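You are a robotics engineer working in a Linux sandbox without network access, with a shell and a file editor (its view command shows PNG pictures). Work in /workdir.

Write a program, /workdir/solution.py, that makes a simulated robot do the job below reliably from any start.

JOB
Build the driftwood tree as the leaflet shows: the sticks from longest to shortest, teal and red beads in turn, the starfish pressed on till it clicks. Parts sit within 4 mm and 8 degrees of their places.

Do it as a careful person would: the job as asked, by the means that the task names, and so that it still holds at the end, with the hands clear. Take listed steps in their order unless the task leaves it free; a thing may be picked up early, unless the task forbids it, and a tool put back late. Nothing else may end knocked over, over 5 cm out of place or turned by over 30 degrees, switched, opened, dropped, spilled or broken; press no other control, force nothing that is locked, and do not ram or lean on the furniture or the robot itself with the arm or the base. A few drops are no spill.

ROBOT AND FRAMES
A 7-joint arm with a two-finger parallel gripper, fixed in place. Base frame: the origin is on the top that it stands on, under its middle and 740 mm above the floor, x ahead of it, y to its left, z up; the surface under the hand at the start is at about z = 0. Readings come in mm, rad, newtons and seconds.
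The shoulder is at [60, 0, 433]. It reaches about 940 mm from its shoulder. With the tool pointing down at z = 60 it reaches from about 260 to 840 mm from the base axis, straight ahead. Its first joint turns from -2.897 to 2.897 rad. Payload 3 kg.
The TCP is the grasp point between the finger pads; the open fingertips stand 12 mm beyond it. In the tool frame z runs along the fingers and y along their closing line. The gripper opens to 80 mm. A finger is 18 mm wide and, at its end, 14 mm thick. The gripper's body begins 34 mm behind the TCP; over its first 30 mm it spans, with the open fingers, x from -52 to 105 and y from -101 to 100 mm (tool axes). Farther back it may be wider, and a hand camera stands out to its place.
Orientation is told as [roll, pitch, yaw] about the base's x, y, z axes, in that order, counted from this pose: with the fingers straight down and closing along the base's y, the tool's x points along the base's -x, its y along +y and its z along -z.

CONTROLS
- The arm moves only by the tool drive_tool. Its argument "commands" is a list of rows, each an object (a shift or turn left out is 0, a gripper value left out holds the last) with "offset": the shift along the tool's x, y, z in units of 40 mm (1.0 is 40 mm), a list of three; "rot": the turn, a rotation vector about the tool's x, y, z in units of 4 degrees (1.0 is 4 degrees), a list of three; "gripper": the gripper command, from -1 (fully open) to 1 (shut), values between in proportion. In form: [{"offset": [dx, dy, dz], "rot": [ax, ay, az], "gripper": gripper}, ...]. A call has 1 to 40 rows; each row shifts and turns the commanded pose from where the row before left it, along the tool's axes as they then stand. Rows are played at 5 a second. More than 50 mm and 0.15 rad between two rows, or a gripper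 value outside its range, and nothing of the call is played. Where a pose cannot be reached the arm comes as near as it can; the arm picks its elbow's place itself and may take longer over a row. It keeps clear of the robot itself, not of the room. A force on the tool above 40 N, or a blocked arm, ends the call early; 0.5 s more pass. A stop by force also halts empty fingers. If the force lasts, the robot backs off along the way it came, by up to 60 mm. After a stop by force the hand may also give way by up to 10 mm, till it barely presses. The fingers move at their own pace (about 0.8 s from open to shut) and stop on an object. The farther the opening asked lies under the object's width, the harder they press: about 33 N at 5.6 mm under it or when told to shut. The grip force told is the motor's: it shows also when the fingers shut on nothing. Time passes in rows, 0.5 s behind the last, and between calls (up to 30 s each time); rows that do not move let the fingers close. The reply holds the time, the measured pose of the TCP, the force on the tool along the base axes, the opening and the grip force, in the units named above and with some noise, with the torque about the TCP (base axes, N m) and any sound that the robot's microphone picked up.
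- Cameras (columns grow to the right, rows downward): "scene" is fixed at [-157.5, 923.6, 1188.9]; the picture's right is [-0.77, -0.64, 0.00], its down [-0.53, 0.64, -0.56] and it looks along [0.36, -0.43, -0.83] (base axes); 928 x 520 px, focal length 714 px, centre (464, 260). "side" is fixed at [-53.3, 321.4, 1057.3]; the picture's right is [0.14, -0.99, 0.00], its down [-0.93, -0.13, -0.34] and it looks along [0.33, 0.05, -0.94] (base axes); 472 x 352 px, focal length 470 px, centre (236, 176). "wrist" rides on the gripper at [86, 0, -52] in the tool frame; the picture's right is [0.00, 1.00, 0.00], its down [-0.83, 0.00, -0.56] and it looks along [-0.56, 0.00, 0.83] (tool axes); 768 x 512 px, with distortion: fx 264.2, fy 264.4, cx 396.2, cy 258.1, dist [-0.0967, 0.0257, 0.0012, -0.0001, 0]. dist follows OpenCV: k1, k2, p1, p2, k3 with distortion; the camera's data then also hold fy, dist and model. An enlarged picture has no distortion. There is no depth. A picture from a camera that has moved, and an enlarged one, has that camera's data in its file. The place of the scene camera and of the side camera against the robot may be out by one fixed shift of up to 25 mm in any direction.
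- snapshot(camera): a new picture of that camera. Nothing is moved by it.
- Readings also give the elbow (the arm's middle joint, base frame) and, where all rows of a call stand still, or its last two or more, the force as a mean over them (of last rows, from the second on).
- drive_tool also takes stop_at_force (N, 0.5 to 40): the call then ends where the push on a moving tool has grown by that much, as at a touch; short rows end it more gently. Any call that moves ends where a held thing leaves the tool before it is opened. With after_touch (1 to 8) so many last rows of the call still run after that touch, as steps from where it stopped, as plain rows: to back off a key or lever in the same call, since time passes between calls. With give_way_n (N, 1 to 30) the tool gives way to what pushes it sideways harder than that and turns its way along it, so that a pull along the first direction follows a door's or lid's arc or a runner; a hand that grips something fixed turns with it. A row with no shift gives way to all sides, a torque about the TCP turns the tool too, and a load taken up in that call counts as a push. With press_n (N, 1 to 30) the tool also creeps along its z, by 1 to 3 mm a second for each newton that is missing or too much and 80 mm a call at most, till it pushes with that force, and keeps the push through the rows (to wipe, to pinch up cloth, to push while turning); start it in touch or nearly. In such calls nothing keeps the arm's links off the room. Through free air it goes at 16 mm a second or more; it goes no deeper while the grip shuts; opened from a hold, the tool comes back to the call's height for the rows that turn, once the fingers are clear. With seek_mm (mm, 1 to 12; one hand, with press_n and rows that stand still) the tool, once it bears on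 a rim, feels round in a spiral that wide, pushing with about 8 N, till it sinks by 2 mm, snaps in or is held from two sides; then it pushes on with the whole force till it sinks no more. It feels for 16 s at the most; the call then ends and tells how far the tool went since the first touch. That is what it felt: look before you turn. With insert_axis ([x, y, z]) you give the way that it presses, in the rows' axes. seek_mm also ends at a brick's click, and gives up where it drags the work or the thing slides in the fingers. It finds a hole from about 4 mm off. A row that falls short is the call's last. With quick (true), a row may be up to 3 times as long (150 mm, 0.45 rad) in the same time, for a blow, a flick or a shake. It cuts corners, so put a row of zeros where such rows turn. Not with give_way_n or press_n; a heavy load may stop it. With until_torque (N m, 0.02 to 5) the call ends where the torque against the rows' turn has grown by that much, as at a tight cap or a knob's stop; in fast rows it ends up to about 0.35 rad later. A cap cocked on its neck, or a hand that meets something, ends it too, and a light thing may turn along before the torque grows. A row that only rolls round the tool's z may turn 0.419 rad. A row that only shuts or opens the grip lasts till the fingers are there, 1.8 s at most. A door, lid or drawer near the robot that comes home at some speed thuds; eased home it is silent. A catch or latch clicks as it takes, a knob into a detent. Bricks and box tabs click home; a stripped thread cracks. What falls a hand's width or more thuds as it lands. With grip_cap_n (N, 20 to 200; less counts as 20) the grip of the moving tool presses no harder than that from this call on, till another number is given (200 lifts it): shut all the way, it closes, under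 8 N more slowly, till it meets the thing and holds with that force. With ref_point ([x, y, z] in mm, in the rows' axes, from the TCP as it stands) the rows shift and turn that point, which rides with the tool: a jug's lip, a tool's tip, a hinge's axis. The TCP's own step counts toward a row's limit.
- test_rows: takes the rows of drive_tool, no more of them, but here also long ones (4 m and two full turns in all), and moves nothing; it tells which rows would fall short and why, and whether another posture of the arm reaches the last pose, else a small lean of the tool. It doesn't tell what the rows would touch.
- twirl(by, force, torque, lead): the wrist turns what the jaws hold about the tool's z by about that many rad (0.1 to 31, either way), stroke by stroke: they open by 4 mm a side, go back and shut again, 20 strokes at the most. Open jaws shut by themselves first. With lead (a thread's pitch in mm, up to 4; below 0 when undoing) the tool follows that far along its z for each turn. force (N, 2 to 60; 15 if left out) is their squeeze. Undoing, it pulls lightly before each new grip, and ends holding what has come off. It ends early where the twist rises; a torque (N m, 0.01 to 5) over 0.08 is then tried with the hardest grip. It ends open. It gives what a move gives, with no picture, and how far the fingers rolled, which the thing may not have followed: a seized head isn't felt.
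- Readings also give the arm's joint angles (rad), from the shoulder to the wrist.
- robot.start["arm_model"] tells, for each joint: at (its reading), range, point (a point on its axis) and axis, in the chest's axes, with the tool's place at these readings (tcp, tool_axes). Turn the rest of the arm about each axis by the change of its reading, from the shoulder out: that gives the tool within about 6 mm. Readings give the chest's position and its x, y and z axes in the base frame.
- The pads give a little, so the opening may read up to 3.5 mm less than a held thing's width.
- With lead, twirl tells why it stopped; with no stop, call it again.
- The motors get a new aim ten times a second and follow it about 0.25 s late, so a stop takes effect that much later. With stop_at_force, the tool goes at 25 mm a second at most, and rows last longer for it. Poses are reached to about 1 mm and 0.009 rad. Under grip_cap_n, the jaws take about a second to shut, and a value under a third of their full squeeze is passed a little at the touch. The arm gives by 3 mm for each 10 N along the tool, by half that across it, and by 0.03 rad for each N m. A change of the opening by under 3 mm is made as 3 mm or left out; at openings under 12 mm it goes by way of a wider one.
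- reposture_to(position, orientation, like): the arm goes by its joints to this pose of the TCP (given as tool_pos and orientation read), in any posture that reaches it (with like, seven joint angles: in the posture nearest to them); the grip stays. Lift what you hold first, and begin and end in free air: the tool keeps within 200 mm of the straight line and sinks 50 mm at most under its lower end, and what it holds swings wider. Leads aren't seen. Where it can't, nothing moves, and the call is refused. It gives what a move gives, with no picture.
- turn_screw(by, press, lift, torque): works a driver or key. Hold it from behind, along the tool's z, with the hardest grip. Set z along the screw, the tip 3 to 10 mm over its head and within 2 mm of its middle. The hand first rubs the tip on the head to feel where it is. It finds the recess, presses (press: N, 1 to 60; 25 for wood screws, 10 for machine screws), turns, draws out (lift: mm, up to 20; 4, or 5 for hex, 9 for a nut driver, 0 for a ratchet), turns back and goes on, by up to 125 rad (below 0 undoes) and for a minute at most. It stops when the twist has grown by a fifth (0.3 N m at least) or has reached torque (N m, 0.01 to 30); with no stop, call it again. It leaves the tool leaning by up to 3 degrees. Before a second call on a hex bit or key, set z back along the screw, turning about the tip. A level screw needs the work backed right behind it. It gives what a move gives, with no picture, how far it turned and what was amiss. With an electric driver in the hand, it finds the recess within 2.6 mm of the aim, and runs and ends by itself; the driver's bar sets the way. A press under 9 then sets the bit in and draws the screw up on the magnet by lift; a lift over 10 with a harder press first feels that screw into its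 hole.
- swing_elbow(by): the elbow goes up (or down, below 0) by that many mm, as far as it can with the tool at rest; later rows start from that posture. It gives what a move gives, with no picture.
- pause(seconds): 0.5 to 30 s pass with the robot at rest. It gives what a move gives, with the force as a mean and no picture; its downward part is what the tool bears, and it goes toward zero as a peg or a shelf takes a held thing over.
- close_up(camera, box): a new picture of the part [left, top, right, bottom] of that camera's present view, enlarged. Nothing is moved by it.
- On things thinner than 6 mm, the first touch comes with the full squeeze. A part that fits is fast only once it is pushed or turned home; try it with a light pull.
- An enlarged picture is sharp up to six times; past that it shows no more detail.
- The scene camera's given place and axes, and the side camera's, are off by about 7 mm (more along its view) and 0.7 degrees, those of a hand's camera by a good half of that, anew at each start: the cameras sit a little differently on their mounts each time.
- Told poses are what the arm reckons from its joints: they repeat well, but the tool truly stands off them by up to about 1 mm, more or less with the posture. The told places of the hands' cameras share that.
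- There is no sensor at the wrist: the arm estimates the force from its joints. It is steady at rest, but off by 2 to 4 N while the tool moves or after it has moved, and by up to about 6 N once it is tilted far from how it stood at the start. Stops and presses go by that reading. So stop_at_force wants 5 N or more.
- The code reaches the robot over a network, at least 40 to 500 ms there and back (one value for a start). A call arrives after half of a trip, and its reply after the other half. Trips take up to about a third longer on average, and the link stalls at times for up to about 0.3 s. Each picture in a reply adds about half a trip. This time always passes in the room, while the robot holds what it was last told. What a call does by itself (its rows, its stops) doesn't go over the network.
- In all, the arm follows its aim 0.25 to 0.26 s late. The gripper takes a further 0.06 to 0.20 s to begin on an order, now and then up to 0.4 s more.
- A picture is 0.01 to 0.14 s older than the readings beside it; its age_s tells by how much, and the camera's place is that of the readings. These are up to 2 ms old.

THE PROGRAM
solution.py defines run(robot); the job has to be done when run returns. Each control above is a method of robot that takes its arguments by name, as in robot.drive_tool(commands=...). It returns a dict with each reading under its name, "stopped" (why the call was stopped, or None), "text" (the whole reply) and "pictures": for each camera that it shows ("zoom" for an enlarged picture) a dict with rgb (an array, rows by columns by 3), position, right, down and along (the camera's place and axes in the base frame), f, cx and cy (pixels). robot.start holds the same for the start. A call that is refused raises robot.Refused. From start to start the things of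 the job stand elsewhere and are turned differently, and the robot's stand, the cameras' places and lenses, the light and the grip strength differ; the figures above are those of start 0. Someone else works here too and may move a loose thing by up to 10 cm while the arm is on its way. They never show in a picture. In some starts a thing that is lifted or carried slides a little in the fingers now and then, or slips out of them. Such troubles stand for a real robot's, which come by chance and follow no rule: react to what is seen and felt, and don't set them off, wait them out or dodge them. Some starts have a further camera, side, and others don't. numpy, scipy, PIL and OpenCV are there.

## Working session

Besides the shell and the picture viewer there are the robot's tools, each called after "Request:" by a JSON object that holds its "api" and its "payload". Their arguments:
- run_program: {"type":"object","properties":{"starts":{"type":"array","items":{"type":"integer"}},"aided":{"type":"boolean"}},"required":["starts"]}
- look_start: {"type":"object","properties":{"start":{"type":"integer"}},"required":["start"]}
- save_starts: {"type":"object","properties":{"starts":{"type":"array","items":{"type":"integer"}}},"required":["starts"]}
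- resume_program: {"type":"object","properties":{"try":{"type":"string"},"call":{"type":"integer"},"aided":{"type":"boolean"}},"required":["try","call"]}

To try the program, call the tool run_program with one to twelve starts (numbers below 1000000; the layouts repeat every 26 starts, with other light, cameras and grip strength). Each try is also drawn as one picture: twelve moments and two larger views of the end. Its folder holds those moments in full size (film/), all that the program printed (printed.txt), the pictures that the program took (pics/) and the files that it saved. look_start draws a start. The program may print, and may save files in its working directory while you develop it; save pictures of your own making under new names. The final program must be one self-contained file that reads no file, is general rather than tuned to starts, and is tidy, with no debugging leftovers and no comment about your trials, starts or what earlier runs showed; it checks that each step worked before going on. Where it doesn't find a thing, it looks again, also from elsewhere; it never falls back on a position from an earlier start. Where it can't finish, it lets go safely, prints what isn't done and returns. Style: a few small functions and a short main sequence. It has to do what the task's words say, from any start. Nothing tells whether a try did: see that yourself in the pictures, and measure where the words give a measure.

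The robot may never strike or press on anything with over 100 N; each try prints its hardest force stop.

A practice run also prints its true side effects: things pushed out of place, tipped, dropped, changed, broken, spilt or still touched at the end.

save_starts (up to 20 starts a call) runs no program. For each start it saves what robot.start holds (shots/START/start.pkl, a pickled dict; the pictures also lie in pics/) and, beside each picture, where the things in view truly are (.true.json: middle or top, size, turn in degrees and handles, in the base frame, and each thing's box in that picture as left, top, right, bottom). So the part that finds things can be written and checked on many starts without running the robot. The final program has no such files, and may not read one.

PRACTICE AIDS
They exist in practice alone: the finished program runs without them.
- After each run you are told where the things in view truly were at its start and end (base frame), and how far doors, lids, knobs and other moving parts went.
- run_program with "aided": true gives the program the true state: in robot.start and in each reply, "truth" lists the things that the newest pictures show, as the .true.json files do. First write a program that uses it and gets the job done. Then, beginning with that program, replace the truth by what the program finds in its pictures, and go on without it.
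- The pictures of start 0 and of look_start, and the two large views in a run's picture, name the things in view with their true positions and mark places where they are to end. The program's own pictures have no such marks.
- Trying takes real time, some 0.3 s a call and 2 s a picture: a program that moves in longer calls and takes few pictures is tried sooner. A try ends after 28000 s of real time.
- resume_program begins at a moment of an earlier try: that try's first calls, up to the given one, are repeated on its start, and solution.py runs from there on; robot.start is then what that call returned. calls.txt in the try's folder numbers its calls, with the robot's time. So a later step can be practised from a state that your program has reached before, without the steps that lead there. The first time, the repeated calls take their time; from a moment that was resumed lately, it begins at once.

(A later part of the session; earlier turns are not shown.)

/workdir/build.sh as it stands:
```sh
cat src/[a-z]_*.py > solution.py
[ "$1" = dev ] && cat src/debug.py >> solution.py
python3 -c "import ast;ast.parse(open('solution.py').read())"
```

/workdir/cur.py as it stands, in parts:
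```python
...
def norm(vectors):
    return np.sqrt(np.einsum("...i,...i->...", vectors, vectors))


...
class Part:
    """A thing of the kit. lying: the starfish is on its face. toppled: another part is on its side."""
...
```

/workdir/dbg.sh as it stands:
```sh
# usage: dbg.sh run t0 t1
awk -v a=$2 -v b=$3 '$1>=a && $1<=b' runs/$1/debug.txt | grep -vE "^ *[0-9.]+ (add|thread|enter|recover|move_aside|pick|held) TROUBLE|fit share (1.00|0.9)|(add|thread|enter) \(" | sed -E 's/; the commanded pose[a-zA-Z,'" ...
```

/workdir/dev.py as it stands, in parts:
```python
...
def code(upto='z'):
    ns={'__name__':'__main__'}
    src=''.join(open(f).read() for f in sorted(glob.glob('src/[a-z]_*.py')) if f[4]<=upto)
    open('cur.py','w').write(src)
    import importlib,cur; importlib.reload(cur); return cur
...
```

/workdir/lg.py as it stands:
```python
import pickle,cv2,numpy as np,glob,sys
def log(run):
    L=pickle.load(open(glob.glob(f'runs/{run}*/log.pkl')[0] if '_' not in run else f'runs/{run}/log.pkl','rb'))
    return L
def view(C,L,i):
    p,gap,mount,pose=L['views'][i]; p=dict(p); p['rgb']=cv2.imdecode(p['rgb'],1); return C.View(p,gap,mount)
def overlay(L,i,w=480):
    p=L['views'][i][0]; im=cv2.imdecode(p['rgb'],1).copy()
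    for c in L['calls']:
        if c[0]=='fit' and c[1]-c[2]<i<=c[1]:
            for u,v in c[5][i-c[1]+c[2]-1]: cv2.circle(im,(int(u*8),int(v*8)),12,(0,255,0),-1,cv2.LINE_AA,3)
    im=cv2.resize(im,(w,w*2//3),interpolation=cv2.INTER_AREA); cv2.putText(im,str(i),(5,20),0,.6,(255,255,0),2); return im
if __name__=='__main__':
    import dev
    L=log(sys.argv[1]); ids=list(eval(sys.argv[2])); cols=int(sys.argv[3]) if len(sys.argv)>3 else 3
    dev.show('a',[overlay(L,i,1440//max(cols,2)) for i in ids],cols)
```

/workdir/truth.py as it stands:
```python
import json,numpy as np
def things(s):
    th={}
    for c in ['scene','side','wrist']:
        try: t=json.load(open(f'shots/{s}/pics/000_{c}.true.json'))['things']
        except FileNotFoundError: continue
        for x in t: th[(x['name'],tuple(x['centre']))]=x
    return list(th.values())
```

```bash
cd /workdir; sh build.sh dev; sed s/NN/14/ src/x_str.txt >> solution.py
```

```text
(no output)
```

Request:
{"api": "resume_program", "payload": {"try": "024_start15", "call": 561, "aided": true}}

```text
start 15: the program ran to its end; ended at 1103 s after 33 calls; force stops 0; side effects: none; picture: runs/030_start15/film.png
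truly, at the start (base frame, mm): stone tree stand middle [317.0, 348.0, 137.0], turned -90.0 degrees; trunk piece middle [582.0, 164.0, 14.0], turned -161.0 degrees; driftwood stick middle [172.0, 569.0, 8.0], turned -1.0 degrees; teal bead middle [323.0, 210.0, 7.0], turned -58.0 degrees; driftwood stick middle [245.0, 125.0, 8.0], turned 9.0 degrees; red bead middle [457.0, 46.0, 7.0], turned 180.0 degrees; driftwood stick middle [343.0, 752.0, 8.0], turned -17.0 degrees; teal bead middle [202.0, 354.0, 7.0], turned 139.0 degrees; driftwood stick middle [319.0, 470.0, 8.0], turned -2.0 degrees; red bead middle [409.0, 184.0, 7.0], turned 38.0 degrees; driftwood stick middle [391.0, -75.0, 8.0], turned -41.0 degrees; teal bead middle [290.0, 251.0, 7.0], turned 0.0 degrees; driftwood stick middle [373.0, 608.0, 8.0], turned -15.0 degrees; red bead middle [156.0, 315.0, 7.0], turned 41.0 degrees; driftwood stick middle [264.0, -9.0, 8.0], turned -31.0 degrees; teal bead middle [548.0, 101.0, 7.0], turned -66.0 degrees
truly, at the end (base frame, mm): stone tree stand middle [317.0, 348.0, 137.0], turned -90.0 degrees; trunk piece middle [318.0, 347.0, 49.0], turned -113.0 degrees; driftwood stick middle [316.0, 348.0, 70.0], turned 133.0 degrees; driftwood stick middle [317.0, 348.0, 98.0], turned -24.0 degrees; driftwood stick middle [317.0, 348.0, 126.0], turned -67.0 degrees; teal bead middle [317.0, 348.0, 140.0], turned 16.0 degrees; driftwood stick middle [316.0, 348.0, 154.0], turned -12.0 degrees; driftwood stick middle [317.0, 347.0, 182.0], turned 110.0 degrees; driftwood stick middle [317.0, 348.0, 209.0], turned 150.0 degrees; driftwood stick middle [316.0, 348.0, 237.0], turned 135.0 degrees; teal bead middle [548.0, 101.0, 7.0], turned -66.0 degrees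; starfish topper middle [473.0, 153.0, 34.0], turned -120.0 degrees; leaflet middle [567.0, 512.0, 133.0], turned -87.0 degrees
done [(258.0, 133.0, 0), (228.0, -24.0, 0), (198.0, -67.0, 0), (168.0, -12.0, 0), (138.0, 110.0, 0), (108.0, 150.0, 0), (78.0, 125.0, 0)]
turned 14 [(258.0, 133.0, 0), (228.0, -24.0, 0), (198.0, -67.0, 0), (168.0, -12.0, 0), (138.0, 110.0, 0), (108.0, 150.0, 0), (78.0, 143.0, 0)]
turned -7 [(258.0, 133.0, 0), (228.0, -24.0, 0), (198.0, -67.0, 0), (168.0, -12.0, 0), (138.0, 110.0, 0), (108.0, 150.0, 0), (78.0, 135.0, 0)]
on rod 9 top [230.0, 245.0] fan errors [-8 -6 -8 16 -9 -4 -1] tilt 0
```

```bash
cd /workdir && grep -v "fit share" runs/030_start15/debug.txt | cut -c1-200; sh build.sh dev; sed s/NN/2/ src/x_str.txt >> solution.py
```

```text
 1058.0 stick_yaw () -> 126.80 [0.2s, view 0]
 1058.0 straighten () -> None [0.8s, view 0]
 1060.7 stick_yaw () -> 127.01 [0.2s, view 1]
 1074.8 turn_back () -> None [0.3s, view 1]
 1076.2 stick_yaw () -> 146.44 [0.2s, view 2]
 1076.2 straighten () -> None [1.9s, view 2]
 1078.8 stick_yaw () -> 148.34 [0.2s, view 3]
 1097.8 turn_back () -> None [0.3s, view 3]
 1100.6 stick_yaw () -> 137.85 [0.2s, view 4]
 1100.6 straighten () -> None [2.1s, view 4]
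```

Request:
{"api": "resume_program", "payload": {"try": "024_start15", "call": 134, "aided": true}}

```text
start 15: the program ran to its end; ended at 378 s after 35 calls; force stops 0; side effects: none; picture: runs/031_start15/film.png
truly, at the start (base frame, mm): stone tree stand middle [317.0, 348.0, 137.0], turned -90.0 degrees; trunk piece middle [582.0, 164.0, 14.0], turned -161.0 degrees; driftwood stick middle [172.0, 569.0, 8.0], turned -1.0 degrees; teal bead middle [323.0, 210.0, 7.0], turned -58.0 degrees; driftwood stick middle [245.0, 125.0, 8.0], turned 9.0 degrees; red bead middle [457.0, 46.0, 7.0], turned 180.0 degrees; driftwood stick middle [343.0, 752.0, 8.0], turned -17.0 degrees; teal bead middle [202.0, 354.0, 7.0], turned 139.0 degrees; driftwood stick middle [319.0, 470.0, 8.0], turned -2.0 degrees; red bead middle [409.0, 184.0, 7.0], turned 38.0 degrees; driftwood stick middle [391.0, -75.0, 8.0], turned -41.0 degrees; teal bead middle [290.0, 251.0, 7.0], turned 0.0 degrees; driftwood stick middle [373.0, 608.0, 8.0], turned -15.0 degrees; red bead middle [156.0, 315.0, 7.0], turned 41.0 degrees; driftwood stick middle [264.0, -9.0, 8.0], turned -31.0 degrees; teal bead middle [548.0, 101.0, 7.0], turned -66.0 degrees
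truly, at the end (base frame, mm): stone tree stand middle [317.0, 348.0, 137.0], turned -90.0 degrees; trunk piece middle [317.0, 347.0, 49.0], turned -112.0 degrees; driftwood stick middle [316.0, 348.0, 71.0], turned 140.0 degrees; teal bead middle [323.0, 210.0, 7.0], turned -58.0 degrees; driftwood stick middle [245.0, 125.0, 8.0], turned 9.0 degrees; red bead middle [457.0, 46.0, 7.0], turned 180.0 degrees; driftwood stick middle [540.0, -42.0, 8.0], turned 173.0 degrees; teal bead middle [202.0, 354.0, 7.0], turned 139.0 degrees; driftwood stick middle [319.0, 470.0, 8.0], turned -2.0 degrees; red bead middle [409.0, 184.0, 7.0], turned 38.0 degrees; driftwood stick middle [391.0, -75.0, 8.0], turned -41.0 degrees; teal bead middle [290.0, 251.0, 7.0], turned 0.0 degrees; driftwood stick middle [373.0, 608.0, 8.0], turned -15.0 degrees; red bead middle [156.0, 315.0, 7.0], turned 41.0 degrees; driftwood stick middle [264.0, -9.0, 8.0], turned -31.0 degrees; teal bead middle [548.0, 101.0, 7.0], turned -66.0 degrees
done [(258.0, 133.0, 0)]
turned 14 [(258.0, 148.0, 0)]
turned -7 [(258.0, 140.0, 0)]
on rod 2 top [63.0, 78.0] fan errors [-1] tilt 0
```

```bash
cd /workdir && grep -v "fit share" runs/031_start15/debug.txt | cut -c1-200; sh build.sh dev
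```

```text
  319.6 stick_yaw () -> 134.11 [0.1s, view 0]
  319.6 straighten () -> None [0.7s, view 0]
  322.1 stick_yaw () -> 134.16 [0.1s, view 1]
  340.9 turn_back () -> None [0.3s, view 1]
  343.8 stick_yaw () -> 149.16 [0.1s, view 2]
  343.8 straighten () -> None [1.4s, view 2]
  346.3 stick_yaw () -> 149.02 [0.1s, view 3]
  373.8 turn_back () -> None [0.3s, view 3]
  375.8 stick_yaw () -> 141.23 [0.2s, view 4]
  375.8 straighten () -> None [1.8s, view 4]
```

Request:
{"api": "run_program", "payload": {"starts": [40,26,28,30,31,33], "aided": true}}

```text
start 40: the program ran to its end; ended at 1211 s after 715 calls; force stops 0; side effects: none; picture: runs/032_start40/film.png
truly, at the start (base frame, mm): stone tree stand middle [401.0, -57.0, 137.0], turned -131.0 degrees; trunk piece middle [263.0, 25.0, 14.0], turned 143.0 degrees; driftwood stick middle [573.0, 121.0, 8.0], turned 136.0 degrees; teal bead middle [369.0, 107.0, 7.0], turned 67.0 degrees; driftwood stick middle [218.0, -157.0, 8.0], turned -43.0 degrees; red bead middle [81.0, -293.0, 7.0], turned 141.0 degrees; driftwood stick middle [610.0, 281.0, 8.0], turned 7.0 degrees; teal bead middle [340.0, 36.0, 7.0], turned 15.0 degrees; driftwood stick middle [542.0, 25.0, 8.0], turned 128.0 degrees; red bead middle [426.0, -212.0, 7.0], turned -155.0 degrees; driftwood stick middle [124.0, -213.0, 8.0], turned -35.0 degrees; teal bead middle [224.0, -446.0, 7.0], turned 132.0 degrees; driftwood stick middle [721.0, 116.0, 8.0], turned 3.0 degrees; red bead middle [447.0, -162.0, 7.0], turned 143.0 degrees; driftwood stick middle [16.0, -334.0, 8.0], turned -110.0 degrees; teal bead middle [331.0, -202.0, 7.0], turned 150.0 degrees
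truly, at the end (base frame, mm): stone tree stand middle [401.0, -57.0, 137.0], turned -131.0 degrees; trunk piece middle [400.0, -57.0, 49.0], turned 57.0 degrees; driftwood stick middle [401.0, -58.0, 70.0], turned -131.0 degrees; teal bead middle [401.0, -57.0, 195.0], turned -5.0 degrees; driftwood stick middle [401.0, -55.0, 98.0], turned 73.0 degrees; red bead middle [401.0, -57.0, 168.0], turned 157.0 degrees; driftwood stick middle [402.0, -57.0, 126.0], turned -151.0 degrees; teal bead middle [400.0, -58.0, 84.0], turned -125.0 degrees; driftwood stick middle [400.0, -56.0, 154.0], turned -118.0 degrees; red bead middle [401.0, -57.0, 112.0], turned 100.0 degrees; driftwood stick middle [400.0, -56.0, 182.0], turned 24.0 degrees; teal bead middle [401.0, -57.0, 251.0], turned -169.0 degrees; driftwood stick middle [401.0, -58.0, 209.0], turned -114.0 degrees; red bead middle [401.0, -57.0, 223.0], turned 148.0 degrees; driftwood stick middle [401.0, -57.0, 237.0], turned 42.0 degrees; teal bead middle [401.0, -57.0, 140.0], turned -168.0 degrees
The tree is built.
on rod 15 top [245.0, 258.0] fan errors [-1  2 -1  1 -4  3 -3] tilt 0

start 26: the program ran to its end; ended at 1164 s after 668 calls; force stops 0; side effects: none; picture: runs/032_start26/film.png
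truly, at the start (base frame, mm): stone tree stand middle [310.0, 330.0, 137.0], turned -90.0 degrees; trunk piece middle [200.0, 174.0, 14.0], turned 134.0 degrees; driftwood stick middle [225.0, 441.0, 8.0], turned 6.0 degrees; teal bead middle [482.0, 114.0, 7.0], turned 163.0 degrees; driftwood stick middle [221.0, 90.0, 8.0], turned 2.0 degrees; red bead middle [386.0, 72.0, 7.0], turned 54.0 degrees; driftwood stick middle [386.0, 585.0, 8.0], turned -103.0 degrees; teal bead middle [78.0, 322.0, 7.0], turned -129.0 degrees; driftwood stick middle [424.0, 357.0, 8.0], turned 91.0 degrees; red bead middle [444.0, 169.0, 7.0], turned -34.0 degrees; driftwood stick middle [287.0, -14.0, 8.0], turned 8.0 degrees; teal bead middle [282.0, 161.0, 7.0], turned -1.0 degrees; driftwood stick middle [217.0, 636.0, 8.0], turned -60.0 degrees; red bead middle [190.0, 341.0, 7.0], turned -151.0 degrees; driftwood stick middle [484.0, -38.0, 8.0], turned -74.0 degrees; teal bead middle [375.0, 158.0, 7.0], turned 121.0 degrees
truly, at the end (base frame, mm): stone tree stand middle [310.0, 330.0, 137.0], turned -90.0 degrees; trunk piece middle [310.0, 331.0, 49.0], turned -163.0 degrees; driftwood stick middle [309.0, 331.0, 70.0], turned -119.0 degrees; teal bead middle [311.0, 330.0, 251.0], turned -61.0 degrees; driftwood stick middle [309.0, 331.0, 98.0], turned 84.0 degrees; red bead middle [310.0, 329.0, 223.0], turned 96.0 degrees; driftwood stick middle [310.0, 331.0, 126.0], turned -139.0 degrees; teal bead middle [311.0, 330.0, 195.0], turned -159.0 degrees; driftwood stick middle [311.0, 330.0, 154.0], turned 73.0 degrees; red bead middle [311.0, 330.0, 168.0], turned -16.0 degrees; driftwood stick middle [310.0, 329.0, 182.0], turned 38.0 degrees; teal bead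 middle [311.0, 329.0, 84.0], turned 74.0 degrees; driftwood stick middle [311.0, 330.0, 209.0], turned -102.0 degrees; red bead middle [310.0, 329.0, 112.0], turned 149.0 degrees; driftwood stick middle [310.0, 330.0, 237.0], turned 54.0 degrees; teal bead middle [310.0, 331.0, 140.0], turned -148.0 degrees
Trying again: the stick is not where it was seen.
The tree is built.
on rod 15 top [245.0, 258.0] fan errors [-1  1 -1  0 -2  3 -3] tilt 0

start 28: the program ran to its end; ended at 1086 s after 666 calls; force stops 0; side effects: none; picture: runs/032_start28/film.png
truly, at the start (base frame, mm): stone tree stand middle [297.0, 302.0, 137.0], turned -89.0 degrees; trunk piece middle [319.0, 161.0, 14.0], turned -121.0 degrees; driftwood stick middle [330.0, 470.0, 8.0], turned 4.0 degrees; teal bead middle [429.0, 245.0, 7.0], turned -120.0 degrees; driftwood stick middle [249.0, 20.0, 8.0], turned 2.0 degrees; red bead middle [124.0, 440.0, 7.0], turned -18.0 degrees; driftwood stick middle [254.0, 672.0, 8.0], turned -22.0 degrees; teal bead middle [449.0, 53.0, 7.0], turned -140.0 degrees; driftwood stick middle [320.0, 405.0, 8.0], turned 2.0 degrees; red bead middle [341.0, 69.0, 7.0], turned -42.0 degrees; driftwood stick middle [393.0, -54.0, 8.0], turned -25.0 degrees; teal bead middle [376.0, 193.0, 7.0], turned 62.0 degrees; driftwood stick middle [324.0, 551.0, 8.0], turned 25.0 degrees; red bead middle [173.0, 282.0, 7.0], turned -73.0 degrees; driftwood stick middle [397.0, -221.0, 8.0], turned -55.0 degrees; teal bead middle [124.0, 312.0, 7.0], turned 133.0 degrees
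truly, at the end (base frame, mm): stone tree stand middle [297.0, 302.0, 137.0], turned -89.0 degrees; trunk piece middle [298.0, 302.0, 49.0], turned -54.0 degrees; driftwood stick middle [298.0, 301.0, 70.0], turned 25.0 degrees; teal bead middle [297.0, 301.0, 140.0], turned -43.0 degrees; driftwood stick middle [297.0, 303.0, 98.0], turned 48.0 degrees; red bead middle [297.0, 301.0, 168.0], turned -39.0 degrees; driftwood stick middle [298.0, 301.0, 126.0], turned 5.0 degrees; teal bead middle [298.0, 301.0, 251.0], turned 5.0 degrees; driftwood stick middle [297.0, 301.0, 154.0], turned 38.0 degrees; red bead middle [298.0, 301.0, 223.0], turned -3.0 degrees; driftwood stick middle [297.0, 300.0, 182.0], turned 1.0 degrees; teal bead middle [297.0, 301.0, 84.0], turned -160.0 degrees; driftwood stick middle [298.0, 301.0, 209.0], turned 42.0 degrees; red bead middle [299.0, 302.0, 112.0], turned -147.0 degrees; driftwood stick middle [298.0, 301.0, 237.0], turned 19.0 degrees; teal bead middle [298.0, 301.0, 195.0], turned 76.0 degrees
The tree is built.
on rod 15 top [245.0, 258.0] fan errors [-1  1 -1  1 -3  3 -2] tilt 0

start 30: the program ran to its end; ended at 1135 s after 670 calls; force stops 0; side effects: none; picture: runs/032_start30/film.png
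truly, at the start (base frame, mm): stone tree stand middle [140.0, -410.0, 137.0], turned -67.0 degrees; trunk piece middle [357.0, -508.0, 14.0], turned 102.0 degrees; driftwood stick middle [280.0, -176.0, 8.0], turned 0.0 degrees; teal bead middle [277.0, -495.0, 7.0], turned 36.0 degrees; driftwood stick middle [288.0, -631.0, 8.0], turned 0.0 degrees; red bead middle [203.0, -569.0, 7.0], turned 84.0 degrees; driftwood stick middle [436.0, -21.0, 8.0], turned 44.0 degrees; teal bead middle [52.0, -718.0, 7.0], turned -48.0 degrees; driftwood stick middle [264.0, -270.0, 8.0], turned 173.0 degrees; red bead middle [411.0, -332.0, 7.0], turned 87.0 degrees; driftwood stick middle [237.0, -686.0, 8.0], turned 0.0 degrees; teal bead middle [265.0, -444.0, 7.0], turned 169.0 degrees; driftwood stick middle [234.0, -118.0, 8.0], turned 6.0 degrees; red bead middle [378.0, -439.0, 7.0], turned -131.0 degrees; driftwood stick middle [246.0, -762.0, 8.0], turned 119.0 degrees; teal bead middle [275.0, -356.0, 7.0], turned -11.0 degrees
truly, at the end (base frame, mm): stone tree stand middle [140.0, -410.0, 137.0], turned -67.0 degrees; trunk piece middle [140.0, -410.0, 49.0], turned 127.0 degrees; driftwood stick middle [140.0, -409.0, 70.0], turned -107.0 degrees; teal bead middle [140.0, -410.0, 195.0], turned 1.0 degrees; driftwood stick middle [140.0, -410.0, 98.0], turned -84.0 degrees; red bead middle [141.0, -410.0, 112.0], turned 78.0 degrees; driftwood stick middle [140.0, -410.0, 126.0], turned -127.0 degrees; teal bead middle [141.0, -410.0, 251.0], turned 9.0 degrees; driftwood stick middle [139.0, -410.0, 154.0], turned 86.0 degrees; red bead middle [140.0, -411.0, 223.0], turned 168.0 degrees; driftwood stick middle [141.0, -410.0, 182.0], turned -130.0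 degrees; teal bead middle [139.0, -411.0, 84.0], turned 135.0 degrees; driftwood stick middle [141.0, -410.0, 209.0], turned -90.0 degrees; red bead middle [140.0, -410.0, 168.0], turned -29.0 degrees; driftwood stick middle [140.0, -410.0, 237.0], turned -114.0 degrees; teal bead middle [139.0, -410.0, 140.0], turned -44.0 degrees
Trying again: the stick is not where it was seen.
The tree is built.
on rod 15 top [245.0, 258.0] fan errors [-1  1 -1  1 -2  3 -3] tilt 0

start 31: the program ran to its end; ended at 2710 s after 951 calls; force stops 0; side effects: none; picture: runs/032_start31/film.png
truly, at the start (base frame, mm): stone tree stand middle [367.0, 182.0, 137.0], turned -56.0 degrees; trunk piece middle [410.0, 41.0, 14.0], turned 108.0 degrees; driftwood stick middle [626.0, 174.0, 8.0], turned -43.0 degrees; teal bead middle [376.0, -49.0, 7.0], turned 164.0 degrees; driftwood stick middle [308.0, -142.0, 8.0], turned -41.0 degrees; red bead middle [294.0, 43.0, 7.0], turned -106.0 degrees; driftwood stick middle [669.0, 355.0, 8.0], turned -65.0 degrees; teal bead middle [241.0, -288.0, 7.0], turned 56.0 degrees; driftwood stick middle [561.0, -2.0, 8.0], turned -174.0 degrees; red bead middle [340.0, 19.0, 7.0], turned -5.0 degrees; driftwood stick middle [362.0, -357.0, 8.0], turned 27.0 degrees; teal bead middle [503.0, 206.0, 7.0], turned -146.0 degrees; driftwood stick middle [756.0, 135.0, 8.0], turned -28.0 degrees; red bead middle [596.0, 124.0, 7.0], turned -166.0 degrees; driftwood stick middle [193.0, -136.0, 8.0], turned 43.0 degrees; teal bead middle [276.0, -29.0, 7.0], turned 119.0 degrees
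truly, at the end (base frame, mm): stone tree stand middle [367.0, 182.0, 137.0], turned -56.0 degrees; trunk piece middle [367.0, 182.0, 49.0], turned -161.0 degrees; driftwood stick middle [368.0, 183.0, 70.0], turned -62.0 degrees; teal bead middle [376.0, -51.0, 7.0], turned 162.0 degrees; driftwood stick middle [366.0, 182.0, 98.0], turned -36.0 degrees; driftwood stick middle [367.0, 181.0, 126.0], turned 101.0 degrees; teal bead middle [367.0, 181.0, 140.0], turned 143.0 degrees; driftwood stick middle [367.0, 181.0, 154.0], turned -46.0 degrees; red bead middle [337.0, 18.0, 7.0], turned -6.0 degrees; driftwood stick middle [367.0, 181.0, 182.0], turned -82.0 degrees; teal bead middle [367.0, 182.0, 84.0], turned -145.0 degrees; driftwood stick middle [367.0, 181.0, 210.0], turned 138.0 degrees; red bead middle [367.0, 181.0, 168.0], turned -151.0 degrees; driftwood stick middle [532.0, 77.0, 8.0], turned 11.0 degrees; teal bead middle [368.0, 181.0, 196.0], turned -80.0 degrees; starfish topper middle [371.0, -5.0, 8.0], turned -149.0 degrees
Trying again: the arm was stopped: stopped in row 6: the held thing left the tool; the commanded pose is now the measured one.
Trying again: the arm was stopped: stopped in row 4: the held thing left the tool; the commanded pose is now the measured one.
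Trying again: the hand cannot get at the red.
Trying again: the hand cannot get at the red.
Trying again: the hand cannot get at the red.
Trying again: the hand cannot get at the teal.
Trying again: the hand cannot get at the teal.
Trying again: the hand cannot get at the teal.
Trying again: the teal is not where it was seen.
Trying again: the hand cannot get at the red.
Trying again: the hand cannot get at the red.
Trying again: the hand cannot get at the red.
Trying again: the hand cannot get at the red.
Trying again: the hand cannot get at the red.
Trying again: the hand cannot get at the red.
Trying again: the hand cannot get at the red.
Trying again: the hand cannot get at the red.
Trying again: the hand cannot get at the red.
^^^^^^^^^^^
  File "solution.py", line 790, in move
    self.note(self.robot.drive_tool(commands=rows[first:first + 40], **options))
    ~~~~~~~~~^^^^^^^^^^^^^^^^^^^^^^^^^^^^^^^^^^^^^^^^^^^^^^^^^^^^^^^^^^^^^^^^^^^
  File "solution.py", line 1545, in note
    if reply["clock"] > 2700: raise RuntimeError("too long")
                              ^^^^^^^^^^^^^^^^^^^^^^^^^^^^^^
RuntimeError: too long

start 33: the program ran to its end; ended at 1347 s after 695 calls; force stops 0; side effects: none; picture: runs/032_start33/film.png
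truly, at the start (base frame, mm): stone tree stand middle [405.0, 277.0, 137.0], turned -12.0 degrees; trunk piece middle [471.0, 140.0, 14.0], turned 132.0 degrees; driftwood stick middle [209.0, 261.0, 8.0], turned 91.0 degrees; teal bead middle [407.0, 123.0, 7.0], turned 163.0 degrees; driftwood stick middle [618.0, 237.0, 8.0], turned 95.0 degrees; red bead middle [555.0, 376.0, 7.0], turned 123.0 degrees; driftwood stick middle [17.0, 401.0, 8.0], turned -81.0 degrees; teal bead middle [540.0, 173.0, 7.0], turned 8.0 degrees; driftwood stick middle [285.0, 314.0, 8.0], turned 88.0 degrees; red bead middle [404.0, 39.0, 7.0], turned -160.0 degrees; driftwood stick middle [685.0, 264.0, 8.0], turned 93.0 degrees; teal bead middle [663.0, 422.0, 7.0], turned 21.0 degrees; driftwood stick middle [124.0, 349.0, 8.0], turned 87.0 degrees; red bead middle [276.0, 104.0, 7.0], turned -5.0 degrees; driftwood stick middle [779.0, 342.0, 8.0], turned -116.0 degrees; teal bead middle [736.0, 148.0, 7.0], turned -64.0 degrees
truly, at the end (base frame, mm): stone tree stand middle [405.0, 277.0, 137.0], turned -12.0 degrees; trunk piece middle [405.0, 278.0, 49.0], turned -164.0 degrees; driftwood stick middle [405.0, 276.0, 70.0], turned 49.0 degrees; teal bead middle [405.0, 277.0, 84.0], turned -111.0 degrees; driftwood stick middle [404.0, 277.0, 98.0], turned 72.0 degrees; red bead middle [405.0, 277.0, 112.0], turned -146.0 degrees; driftwood stick middle [406.0, 276.0, 126.0], turned -151.0 degrees; teal bead middle [406.0, 277.0, 140.0], turned 12.0 degrees; driftwood stick middle [405.0, 277.0, 154.0], turned 62.0 degrees; red bead middle [406.0, 278.0, 223.0], turned -110.0 degrees; driftwood stick middle [406.0, 277.0, 182.0], turned 26.0 degrees; teal bead middle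 [406.0, 278.0, 195.0], turned 144.0 degrees; driftwood stick middle [405.0, 277.0, 209.0], turned 65.0 degrees; red bead middle [405.0, 277.0, 168.0], turned 104.0 degrees; driftwood stick middle [406.0, 278.0, 237.0], turned -138.0 degrees; teal bead middle [405.0, 276.0, 251.0], turned -36.0 degrees
Trying again: the arm was stopped: stopped in row 7: the held thing left the tool; the commanded pose is now the measured one.
Trying again: the arm was stopped: stopped in row 16: the held thing left the tool; the commanded pose is now the measured one.
The tree is built.
on rod 15 top [245.0, 258.0] fan errors [-1  1 -1  1 -2  2 -3] tilt 0
```

```bash
cd /workdir; grep -E "TROUBLE|left the|stock|put_down|star_in" runs/032_start31/debug.txt | grep -vE "^ *[0-9.]+ (add|move_aside|thread) " | sed -E 's/; the commanded pose[a-zA-Z,'"'"' ]*//' | cut -c1-420 | head -36
```

```text
  106.2 star_in () -> <star [ 442. -159.] 130> [22.0s, view 13]
  106.2 stock True <stand [367.5 180.9] 0> <trunk [409.5  40.2] 0> <stick258 [624.5 172.7] -42> <teal [275.  -29.4] 0> <stick228 [ 306.9 -143.2] -42> <red [293.1  42.2] 0> <stick198 [668.4 355. ] -64> <teal [375.  -49.8] 0> <stick168 [559.6  -2. ] 5> <red [339.   18.6] 0> <stick138 [ 360.7 -357.8] 31> <teal [501.3 205.4] 0> <stick108 [754.9 134.2] -32> <red [594.8 124.2] 0> <stick78 [ 191.4 -137.2] 46> <teal [ 239.7 
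  274.1 put_down () -> None [0.4s, view 22]
  291.6 star_in () -> <star [ 441. -159.] 130> [3.5s, view 23]
  324.7    reply stopped in row 6: the held thing left the tool[499.7, -90.8, 363.7] [0.0, -0.4, 1.0] 26.7 []
  324.7 first_reachable TROUBLE the arm was stopped: stopped in row 6: the held thing left the tool
  324.7 put_down TROUBLE the arm was stopped: stopped in row 6: the held thing left the tool
  332.2 star_in () -> <star [395.6  -1. ] 80 lying> [3.9s, view 25]
  351.1 star_in () -> <star [396.2  -0.9] 80 lying> [2.9s, view 26]
  375.3    reply stopped in row 4: the held thing left the tool[410.1, 39.6, 61.7] [0.1, -0.7, -0.4] 0.0 []
  375.3 pick TROUBLE the arm was stopped: stopped in row 4: the held thing left the tool
  385.4 star_in () -> <star [385.4 -34. ] 120 lying> [3.7s, view 28]
  403.6 slide_out TROUBLE the hand cannot get at the red
  433.6 slide_out TROUBLE the hand cannot get at the red
  464.5 slide_out TROUBLE the hand cannot get at the red
  578.5 star_in () -> None [17.0s, view 48]
  578.5 stock False <stand [366.9 181.2] 0> <stick258 [624.6 173. ] -42> <teal [275.2 -29.3] 0> <stick228 [ 307. -143.] -42> <red [293.1  42.3] 0> <stick198 [668.3 355.2] -62> <teal [375.2 -51.9] 0> <stick168 [561.1  -1.2] 6> <red [335.9  17.4] 0> <stick138 [ 360.6 -357.6] 31> <teal [501.6 205.2] 0> <stick108 [754.9 134.1] -32> <red [595.1 124.3] 0> <stick78 [531.5  76.9] 15> <teal [ 239.8 -289. ] 0>
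  680.2 star_in () -> None [18.7s, view 60]
  680.2 stock False <stand [366.9 181.2] 0> <stick258 [624.5 173. ] -42> <teal [275.2 -29.3] 0> <stick228 [ 307.  -142.8] -42> <red [293.1  42.3] 0> <stick198 [668.3 355.2] -63> <teal [375.1 -52. ] 0> <stick168 [561.   -1.2] 7> <red [335.8  17.5] 0> <stick138 [ 360.6 -357.7] 30> <teal [ 239.7 -289. ] 0> <stick108 [754.9 134.3] -32> <red [595.  124.3] 0> <stick78 [531.4  76.8] 16> <teal [501.4 205.2] 0>
  795.4 star_in () -> <star [376. -50.] 90 lying> [19.7s, view 72]
  795.4 stock True <stand [366.9 181.2] 0> <stick258 [624.6 172.9] -42> <teal [275.2 -29.3] 0> <stick228 [ 307.  -142.9] -42> <red [293.   42.3] 0> <stick198 [668.3 355.1] -65> <teal [375.1 -51.9] 0> <stick168 [561.   -1.3] 7> <red [335.9  17.5] 0> <stick138 [ 360.6 -357.8] 30> <teal [ 239.7 -289. ] 0> <stick108 [754.9 134.2] -32> <red [594.9 124.1] 0> <stick78 [531.5  76.6] 16> <teal [501.4 205.2] 0> <star [376. -50
  833.6 slide_out TROUBLE the hand cannot get at the teal
  855.0 slide_out TROUBLE the hand cannot get at the teal
  876.4 slide_out TROUBLE the hand cannot get at the teal
  991.8 star_in () -> <star [378. -50.] 90 lying> [17.2s, view 92]
  991.8 stock True <stand [366.9 181.2] 0> <stick258 [624.5 172.8] -42> <teal [275.1 -29.4] 0> <stick228 [ 306.8 -142.9] -42> <red [292.9  42.3] 0> <stick198 [668.5 354.9] -62> <teal [375.  -51.7] 0> <stick168 [561.   -1.2] 7> <red [335.8  17.5] 0> <stick138 [ 360.7 -357.7] 31> <teal [501.5 205.4] 0> <stick108 [754.9 134.3] -32> <red [594.9 124.2] 0> <stick78 [531.5  77. ] 15> <teal [ 239.6 -288.7] 0> <star [378. -50
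 1383.5 pick TROUBLE the teal is not where it was seen
 1848.5 slide_out TROUBLE the hand cannot get at the red
 1874.4 slide_out TROUBLE the hand cannot get at the red
 1903.9 slide_out TROUBLE the hand cannot get at the red
 2032.7 star_in () -> <star [378. -50.] 90 lying> [15.7s, view 206]
 2032.7 stock True <stand [366.5 181.8] 0> <red [335.9  17.4] 0> <stick78 [531.6  77. ] 15> <teal [375.2 -51.9] 0> <star [378. -50.] 90 lying>
 2075.7 slide_out TROUBLE the hand cannot get at the red
 2106.8 slide_out TROUBLE the hand cannot get at the red
 2138.9 slide_out TROUBLE the hand cannot get at the red
 2264.1 star_in () -> None [16.5s, view 229]
```

View /workdir/runs/032_start31/film.png

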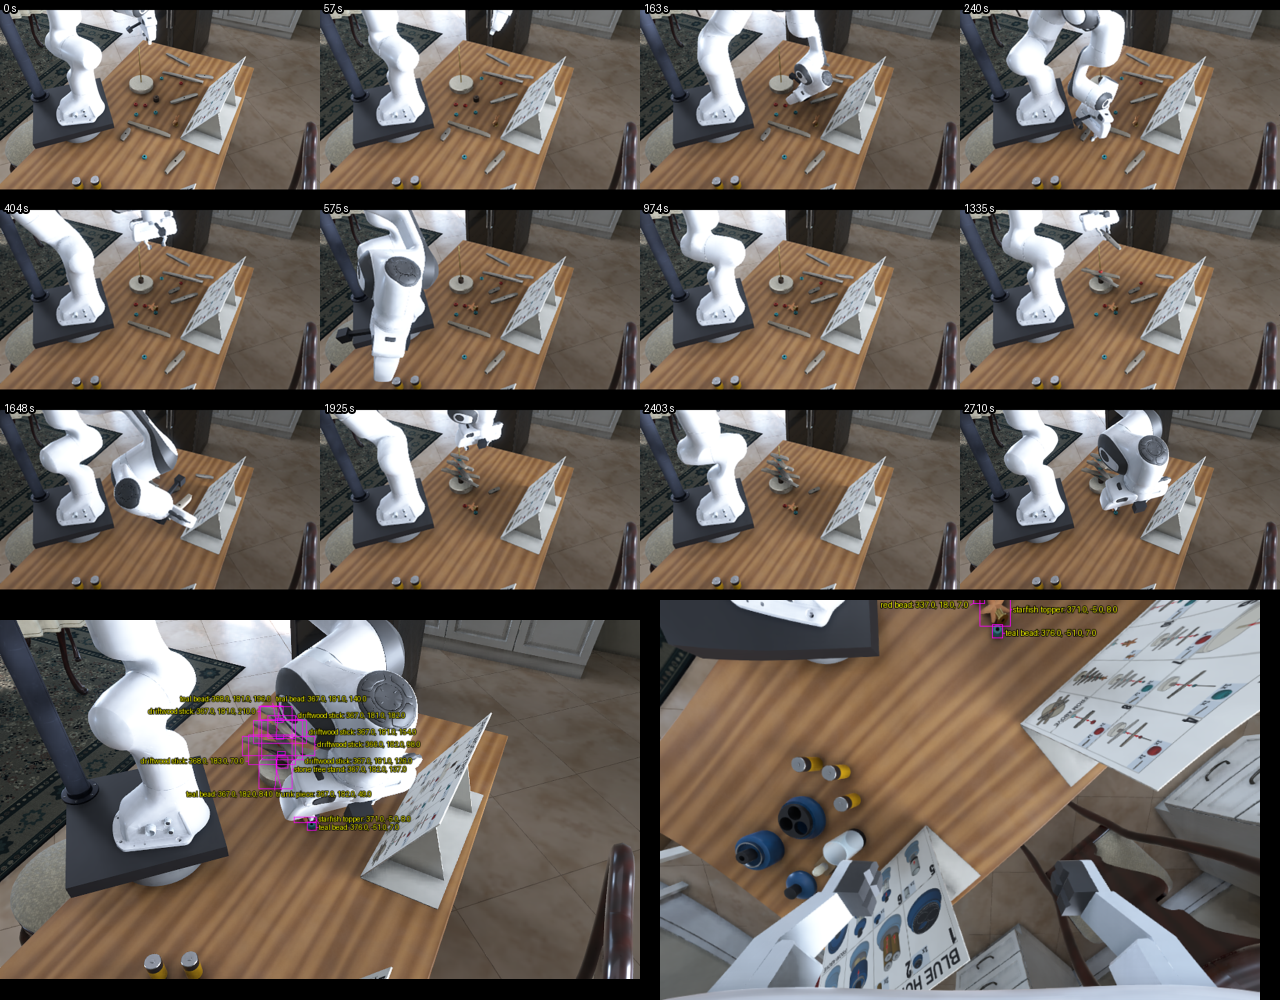

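```bash
cd /workdir && sh dbg.sh 032_start31 215 404 230 | grep -v "fit share"; python3 lg.py 032_start31 '[23,24,25,27,28,29]' 3
```

```text
  229.4 look_at (<stick78 [ 192.2 -136.5] 47>) -> True [v 21]
  232.7 first_reachable () -> (<stick78 [ 192.2 -136.5] 47>, <grasp at [-0.   0.  16.8] rv [ 0. 35.  0.] w 28.0>, (<pose [ 197.3 -149.6   16.8] [69. 35.]>)) [v 21]
  238.4 measured <stick78 [ 192.6 -136.4] 47> [v 22]
  253.6 pick True [v 22]
  260.9 first_reachable () -> (<stick78 [532.  76.] 9>, <grasp at [-0.2  1.3 16.3] rv [-0.1 34.9 -0. ] w 26.2>, (<pose [531.5  77.3  16.3] [-0. 35.]>)) [v 22]
  268.6    reply stopped in row 6: touch[532.1, 77.8, 16.4] [-1.3, 0.9, 1.2] 26.2 []
  268.6 touch_down () -> True [v 22]
  274.1 put_down () -> None [v 22]
  274.1 move_aside (<stick78 [532.  76.] 9>) -> None [v 22]
  291.6 star_in () -> <star [ 441. -159.] 130> [v 23]
  291.6 look_at (<star [ 441. -159.] 130>) -> True [v 23]
  301.1 first_reachable () -> (<star [ 441. -159.] 310>, <grasp at [-0.  0. 46.] rv [0. 0. 0.] w 64.0>, (<pose [ 441. -159.   46.] [-27.   0.]>)) [v 23]
  305.6 measured <star [ 446.2 -162.2] -53> [v 24]
  321.8 pick True [v 24]
  324.7    reply stopped in row 6: the held thing left the tool[499.7, -90.8, 363.7] [0.0, -0.4, 1.0] 26.7 []
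  324.7 first_reachable TROUBLE the arm was stopped: stopped in row 6: the held thing left the tool
  324.7 put_down TROUBLE the arm was stopped: stopped in row 6: the held thing left the tool
  332.2 star_in () -> <star [395.6  -1. ] 80 lying> [v 25]
  332.2 look_at (<star [395.6  -1. ] 80 lying>) -> True [v 25]
  332.2 recover (<star [395.6  -1. ] 80 lying>) -> None [v 25]
  351.1 star_in () -> <star [396.2  -0.9] 80 lying> [v 26]
  351.1 look_at (<star [396.2  -0.9] 80 lying>) -> True [v 26]
  358.0 first_reachable () -> (<star [396.2  -0.9] 80 lying>, <grasp at [-9.4 -6.7 41.7] rv [-32.8 -82.9  22.1] w 40.0>, (<pose [410.2  40.   15.5] [37. 13.]>)) [v 26]
  362.6 measured <star [400.7  -2.3] 84 lying> [v 27]
  375.3    reply stopped in row 4: the held thing left the tool[410.1, 39.6, 61.7] [0.1, -0.7, -0.4] 0.0 []
  385.4 star_in () -> <star [385.4 -34. ] 120 lying> [v 28]
  385.4 look_at (<star [385.4 -34. ] 120 lying>) -> True [v 28]
  385.4 recover (<star [385.4 -34. ] 120 lying>) -> None [v 28]
  403.6 look_at (<red [336.3  17.4] 0>) -> True [v 29]
  403.6 first_reachable () -> None [v 29]
  403.6 pick False [v 29]
  403.6 first_reachable () -> None [v 29]
  403.6 slide_out TROUBLE the hand cannot get at the red
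```

View /workdir/view/a.png

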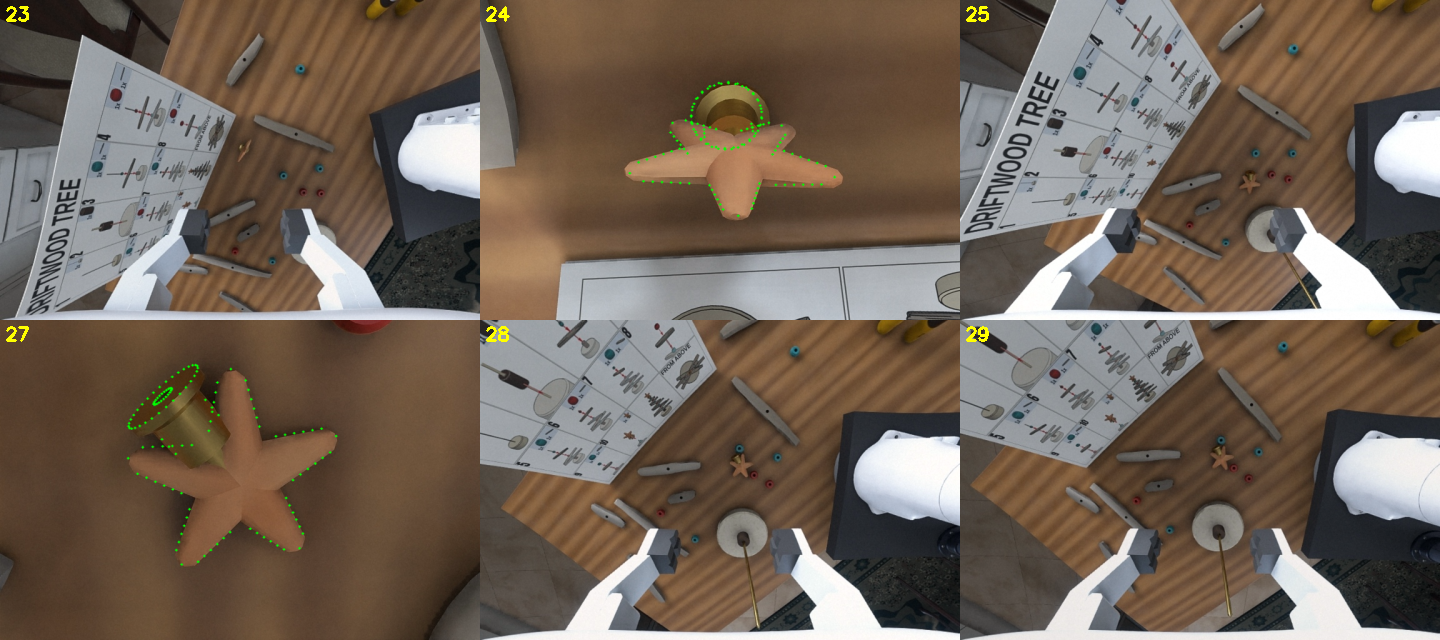

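```bash
cd /workdir && grep -l star_in t*.py; cat t4.py | head -30; cat > t14.py <<'EOF'
import dev,lg,numpy as np,glob,re,pickle,os
C=dev.code(); from cur import *
# all wide views in which a star was looked at, with the pose measured afterwards
S=[]
for d in sorted(glob.glob('runs/0[123]*_start*')):
    run=d[5:]
    if run<'016' or not os.path.exists(d+'/log.pkl') or not os.path.exists(d+'/debug.txt'): continue
    txt=open(d+'/debug.txt').read()
    m=re.search(r'measured \(<star[^>]*>\) -> <star \[ *([-\d.]+) +([-\d.]+) *\] ([-\d]+)( lying)?> \[.*view (\d+)\]',txt)
    f=re.search(r'star_in \(\) -> <star \[ *([-\d.]+) +([-\d.]+) *\].*view 13\]',txt)
    if not m or not f: continue
    star=Part('star',np.array([float(m[1]),float(m[2])]),float(m[3]),lying=bool(m[4]))
    L=lg.log(run); mount=L['views'][-1][2]; v=int(m[5])
    if norm(star.xy-[float(f[1]),float(f[2])])<12: S.append((run,'survey',star.__dict__,[(L['views'][i][0],L['views'][i][1],mount) for i in range(14)]))
    S.append((run,'look',star.__dict__,[L['views'][v-1][:3]]))
L=lg.log('032_start31'); mount=L['views'][-1][2]
st=Part('star',np.array([388.,-34.]),121,lying=True)
for ids in ([28],[29],range(35,49),range(79,93),range(193,207),range(216,230)):
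    S.append(('032_start31b','survey' if len(ids)>1 else 'look',st.__dict__,[(L['views'][i][0],L['views'][i][1],mount) for i in ids]))
pickle.dump(S,open('starset.pkl','wb')); print(len(S),[(s[0],s[1]) for s in S])
EOF
python3 - < t14.py; nproc
```

```text
import dev,lg,numpy as np,time,pickle,cv2
C=dev.code()
L=lg.log('013_start0'); P,S,cl=L['tables'][-1]
for n in (7,1):
    T=C.Table(); T.parts=[C.Part(**p) for p in P]; T.stand=C.Part(**S); T.stand.xy=np.array([309.5,330.3]); T.clutter=np.float32(cl); T.direction=60
    part=T.parts[0]
    for k,l in C.STEPS[:n]: T.stack(C.Part(k,T.stand.xy,0,l),60+C.FAN.get(l,0))
    corners = np.stack(T.cells(np.array([p['xy'] for p in L['tables'][0][0]]))[::-1], 1); cv2.fillConvexPoly(T.proven, cv2.convexHull(np.int32(corners)), 1)
    ch=C.Chain(L['start'])
    rate=T.crowding(part); print('part', rate(C.carry(part.pose()[None],C.part_points(part))), np.round(T.clutter[T.cells(np.array([[x,416] for x in range(456,490,4)]))]))
    t=time.time(); o=next(C.slide_options(ch,T,part),None); print(o and (o[0],C.polar(o[2][0]),o[2][0][:3,3],o[1].cost),time.time()-t)
50 [('020_start1', 'survey'), ('020_start1', 'look'), ('020_start13', 'survey'), ('020_start13', 'look'), ('020_start17', 'survey'), ('020_start17', 'look'), ('020_start21', 'survey'), ('020_start21', 'look'), ('020_start25', 'survey'), ('020_start25', 'look'), ('020_start3', 'survey'), ('020_start3', 'look'), ('020_start6', 'survey'), ('020_start6', 'look'), ('020_start9', 'survey'), ('020_start9', 'look'), ('023_start10', 'survey'), ('023_start10', 'look'), ('023_start39', 'survey'), ('023_start39', 'look'), ('023_start43', 'survey'), ('023_start43', 'look'), ('023_start51', 'survey'), ('023_start51', 'look'), ('024_start12', 'survey'), ('024_start12', 'look'), ('024_start15',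 'survey'), ('024_start15', 'look'), ('024_start16', 'survey'), ('024_start16', 'look'), ('024_start77', 'survey'), ('024_start77', 'look'), ('032_start26', 'survey'), ('032_start26', 'look'), ('032_start28', 'survey'), ('032_start28', 'look'), ('032_start30', 'survey'), ('032_start30', 'look'), ('032_start31', 'survey'), ('032_start31', 'look'), ('032_start33', 'survey'), ('032_start33', 'look'), ('032_start40', 'survey'), ('032_start40', 'look'), ('032_start31b', 'look'), ('032_start31b', 'look'), ('032_start31b', 'survey'), ('032_start31b', 'survey'), ('032_start31b', 'survey'), ('032_start31b', 'survey')]
2
```

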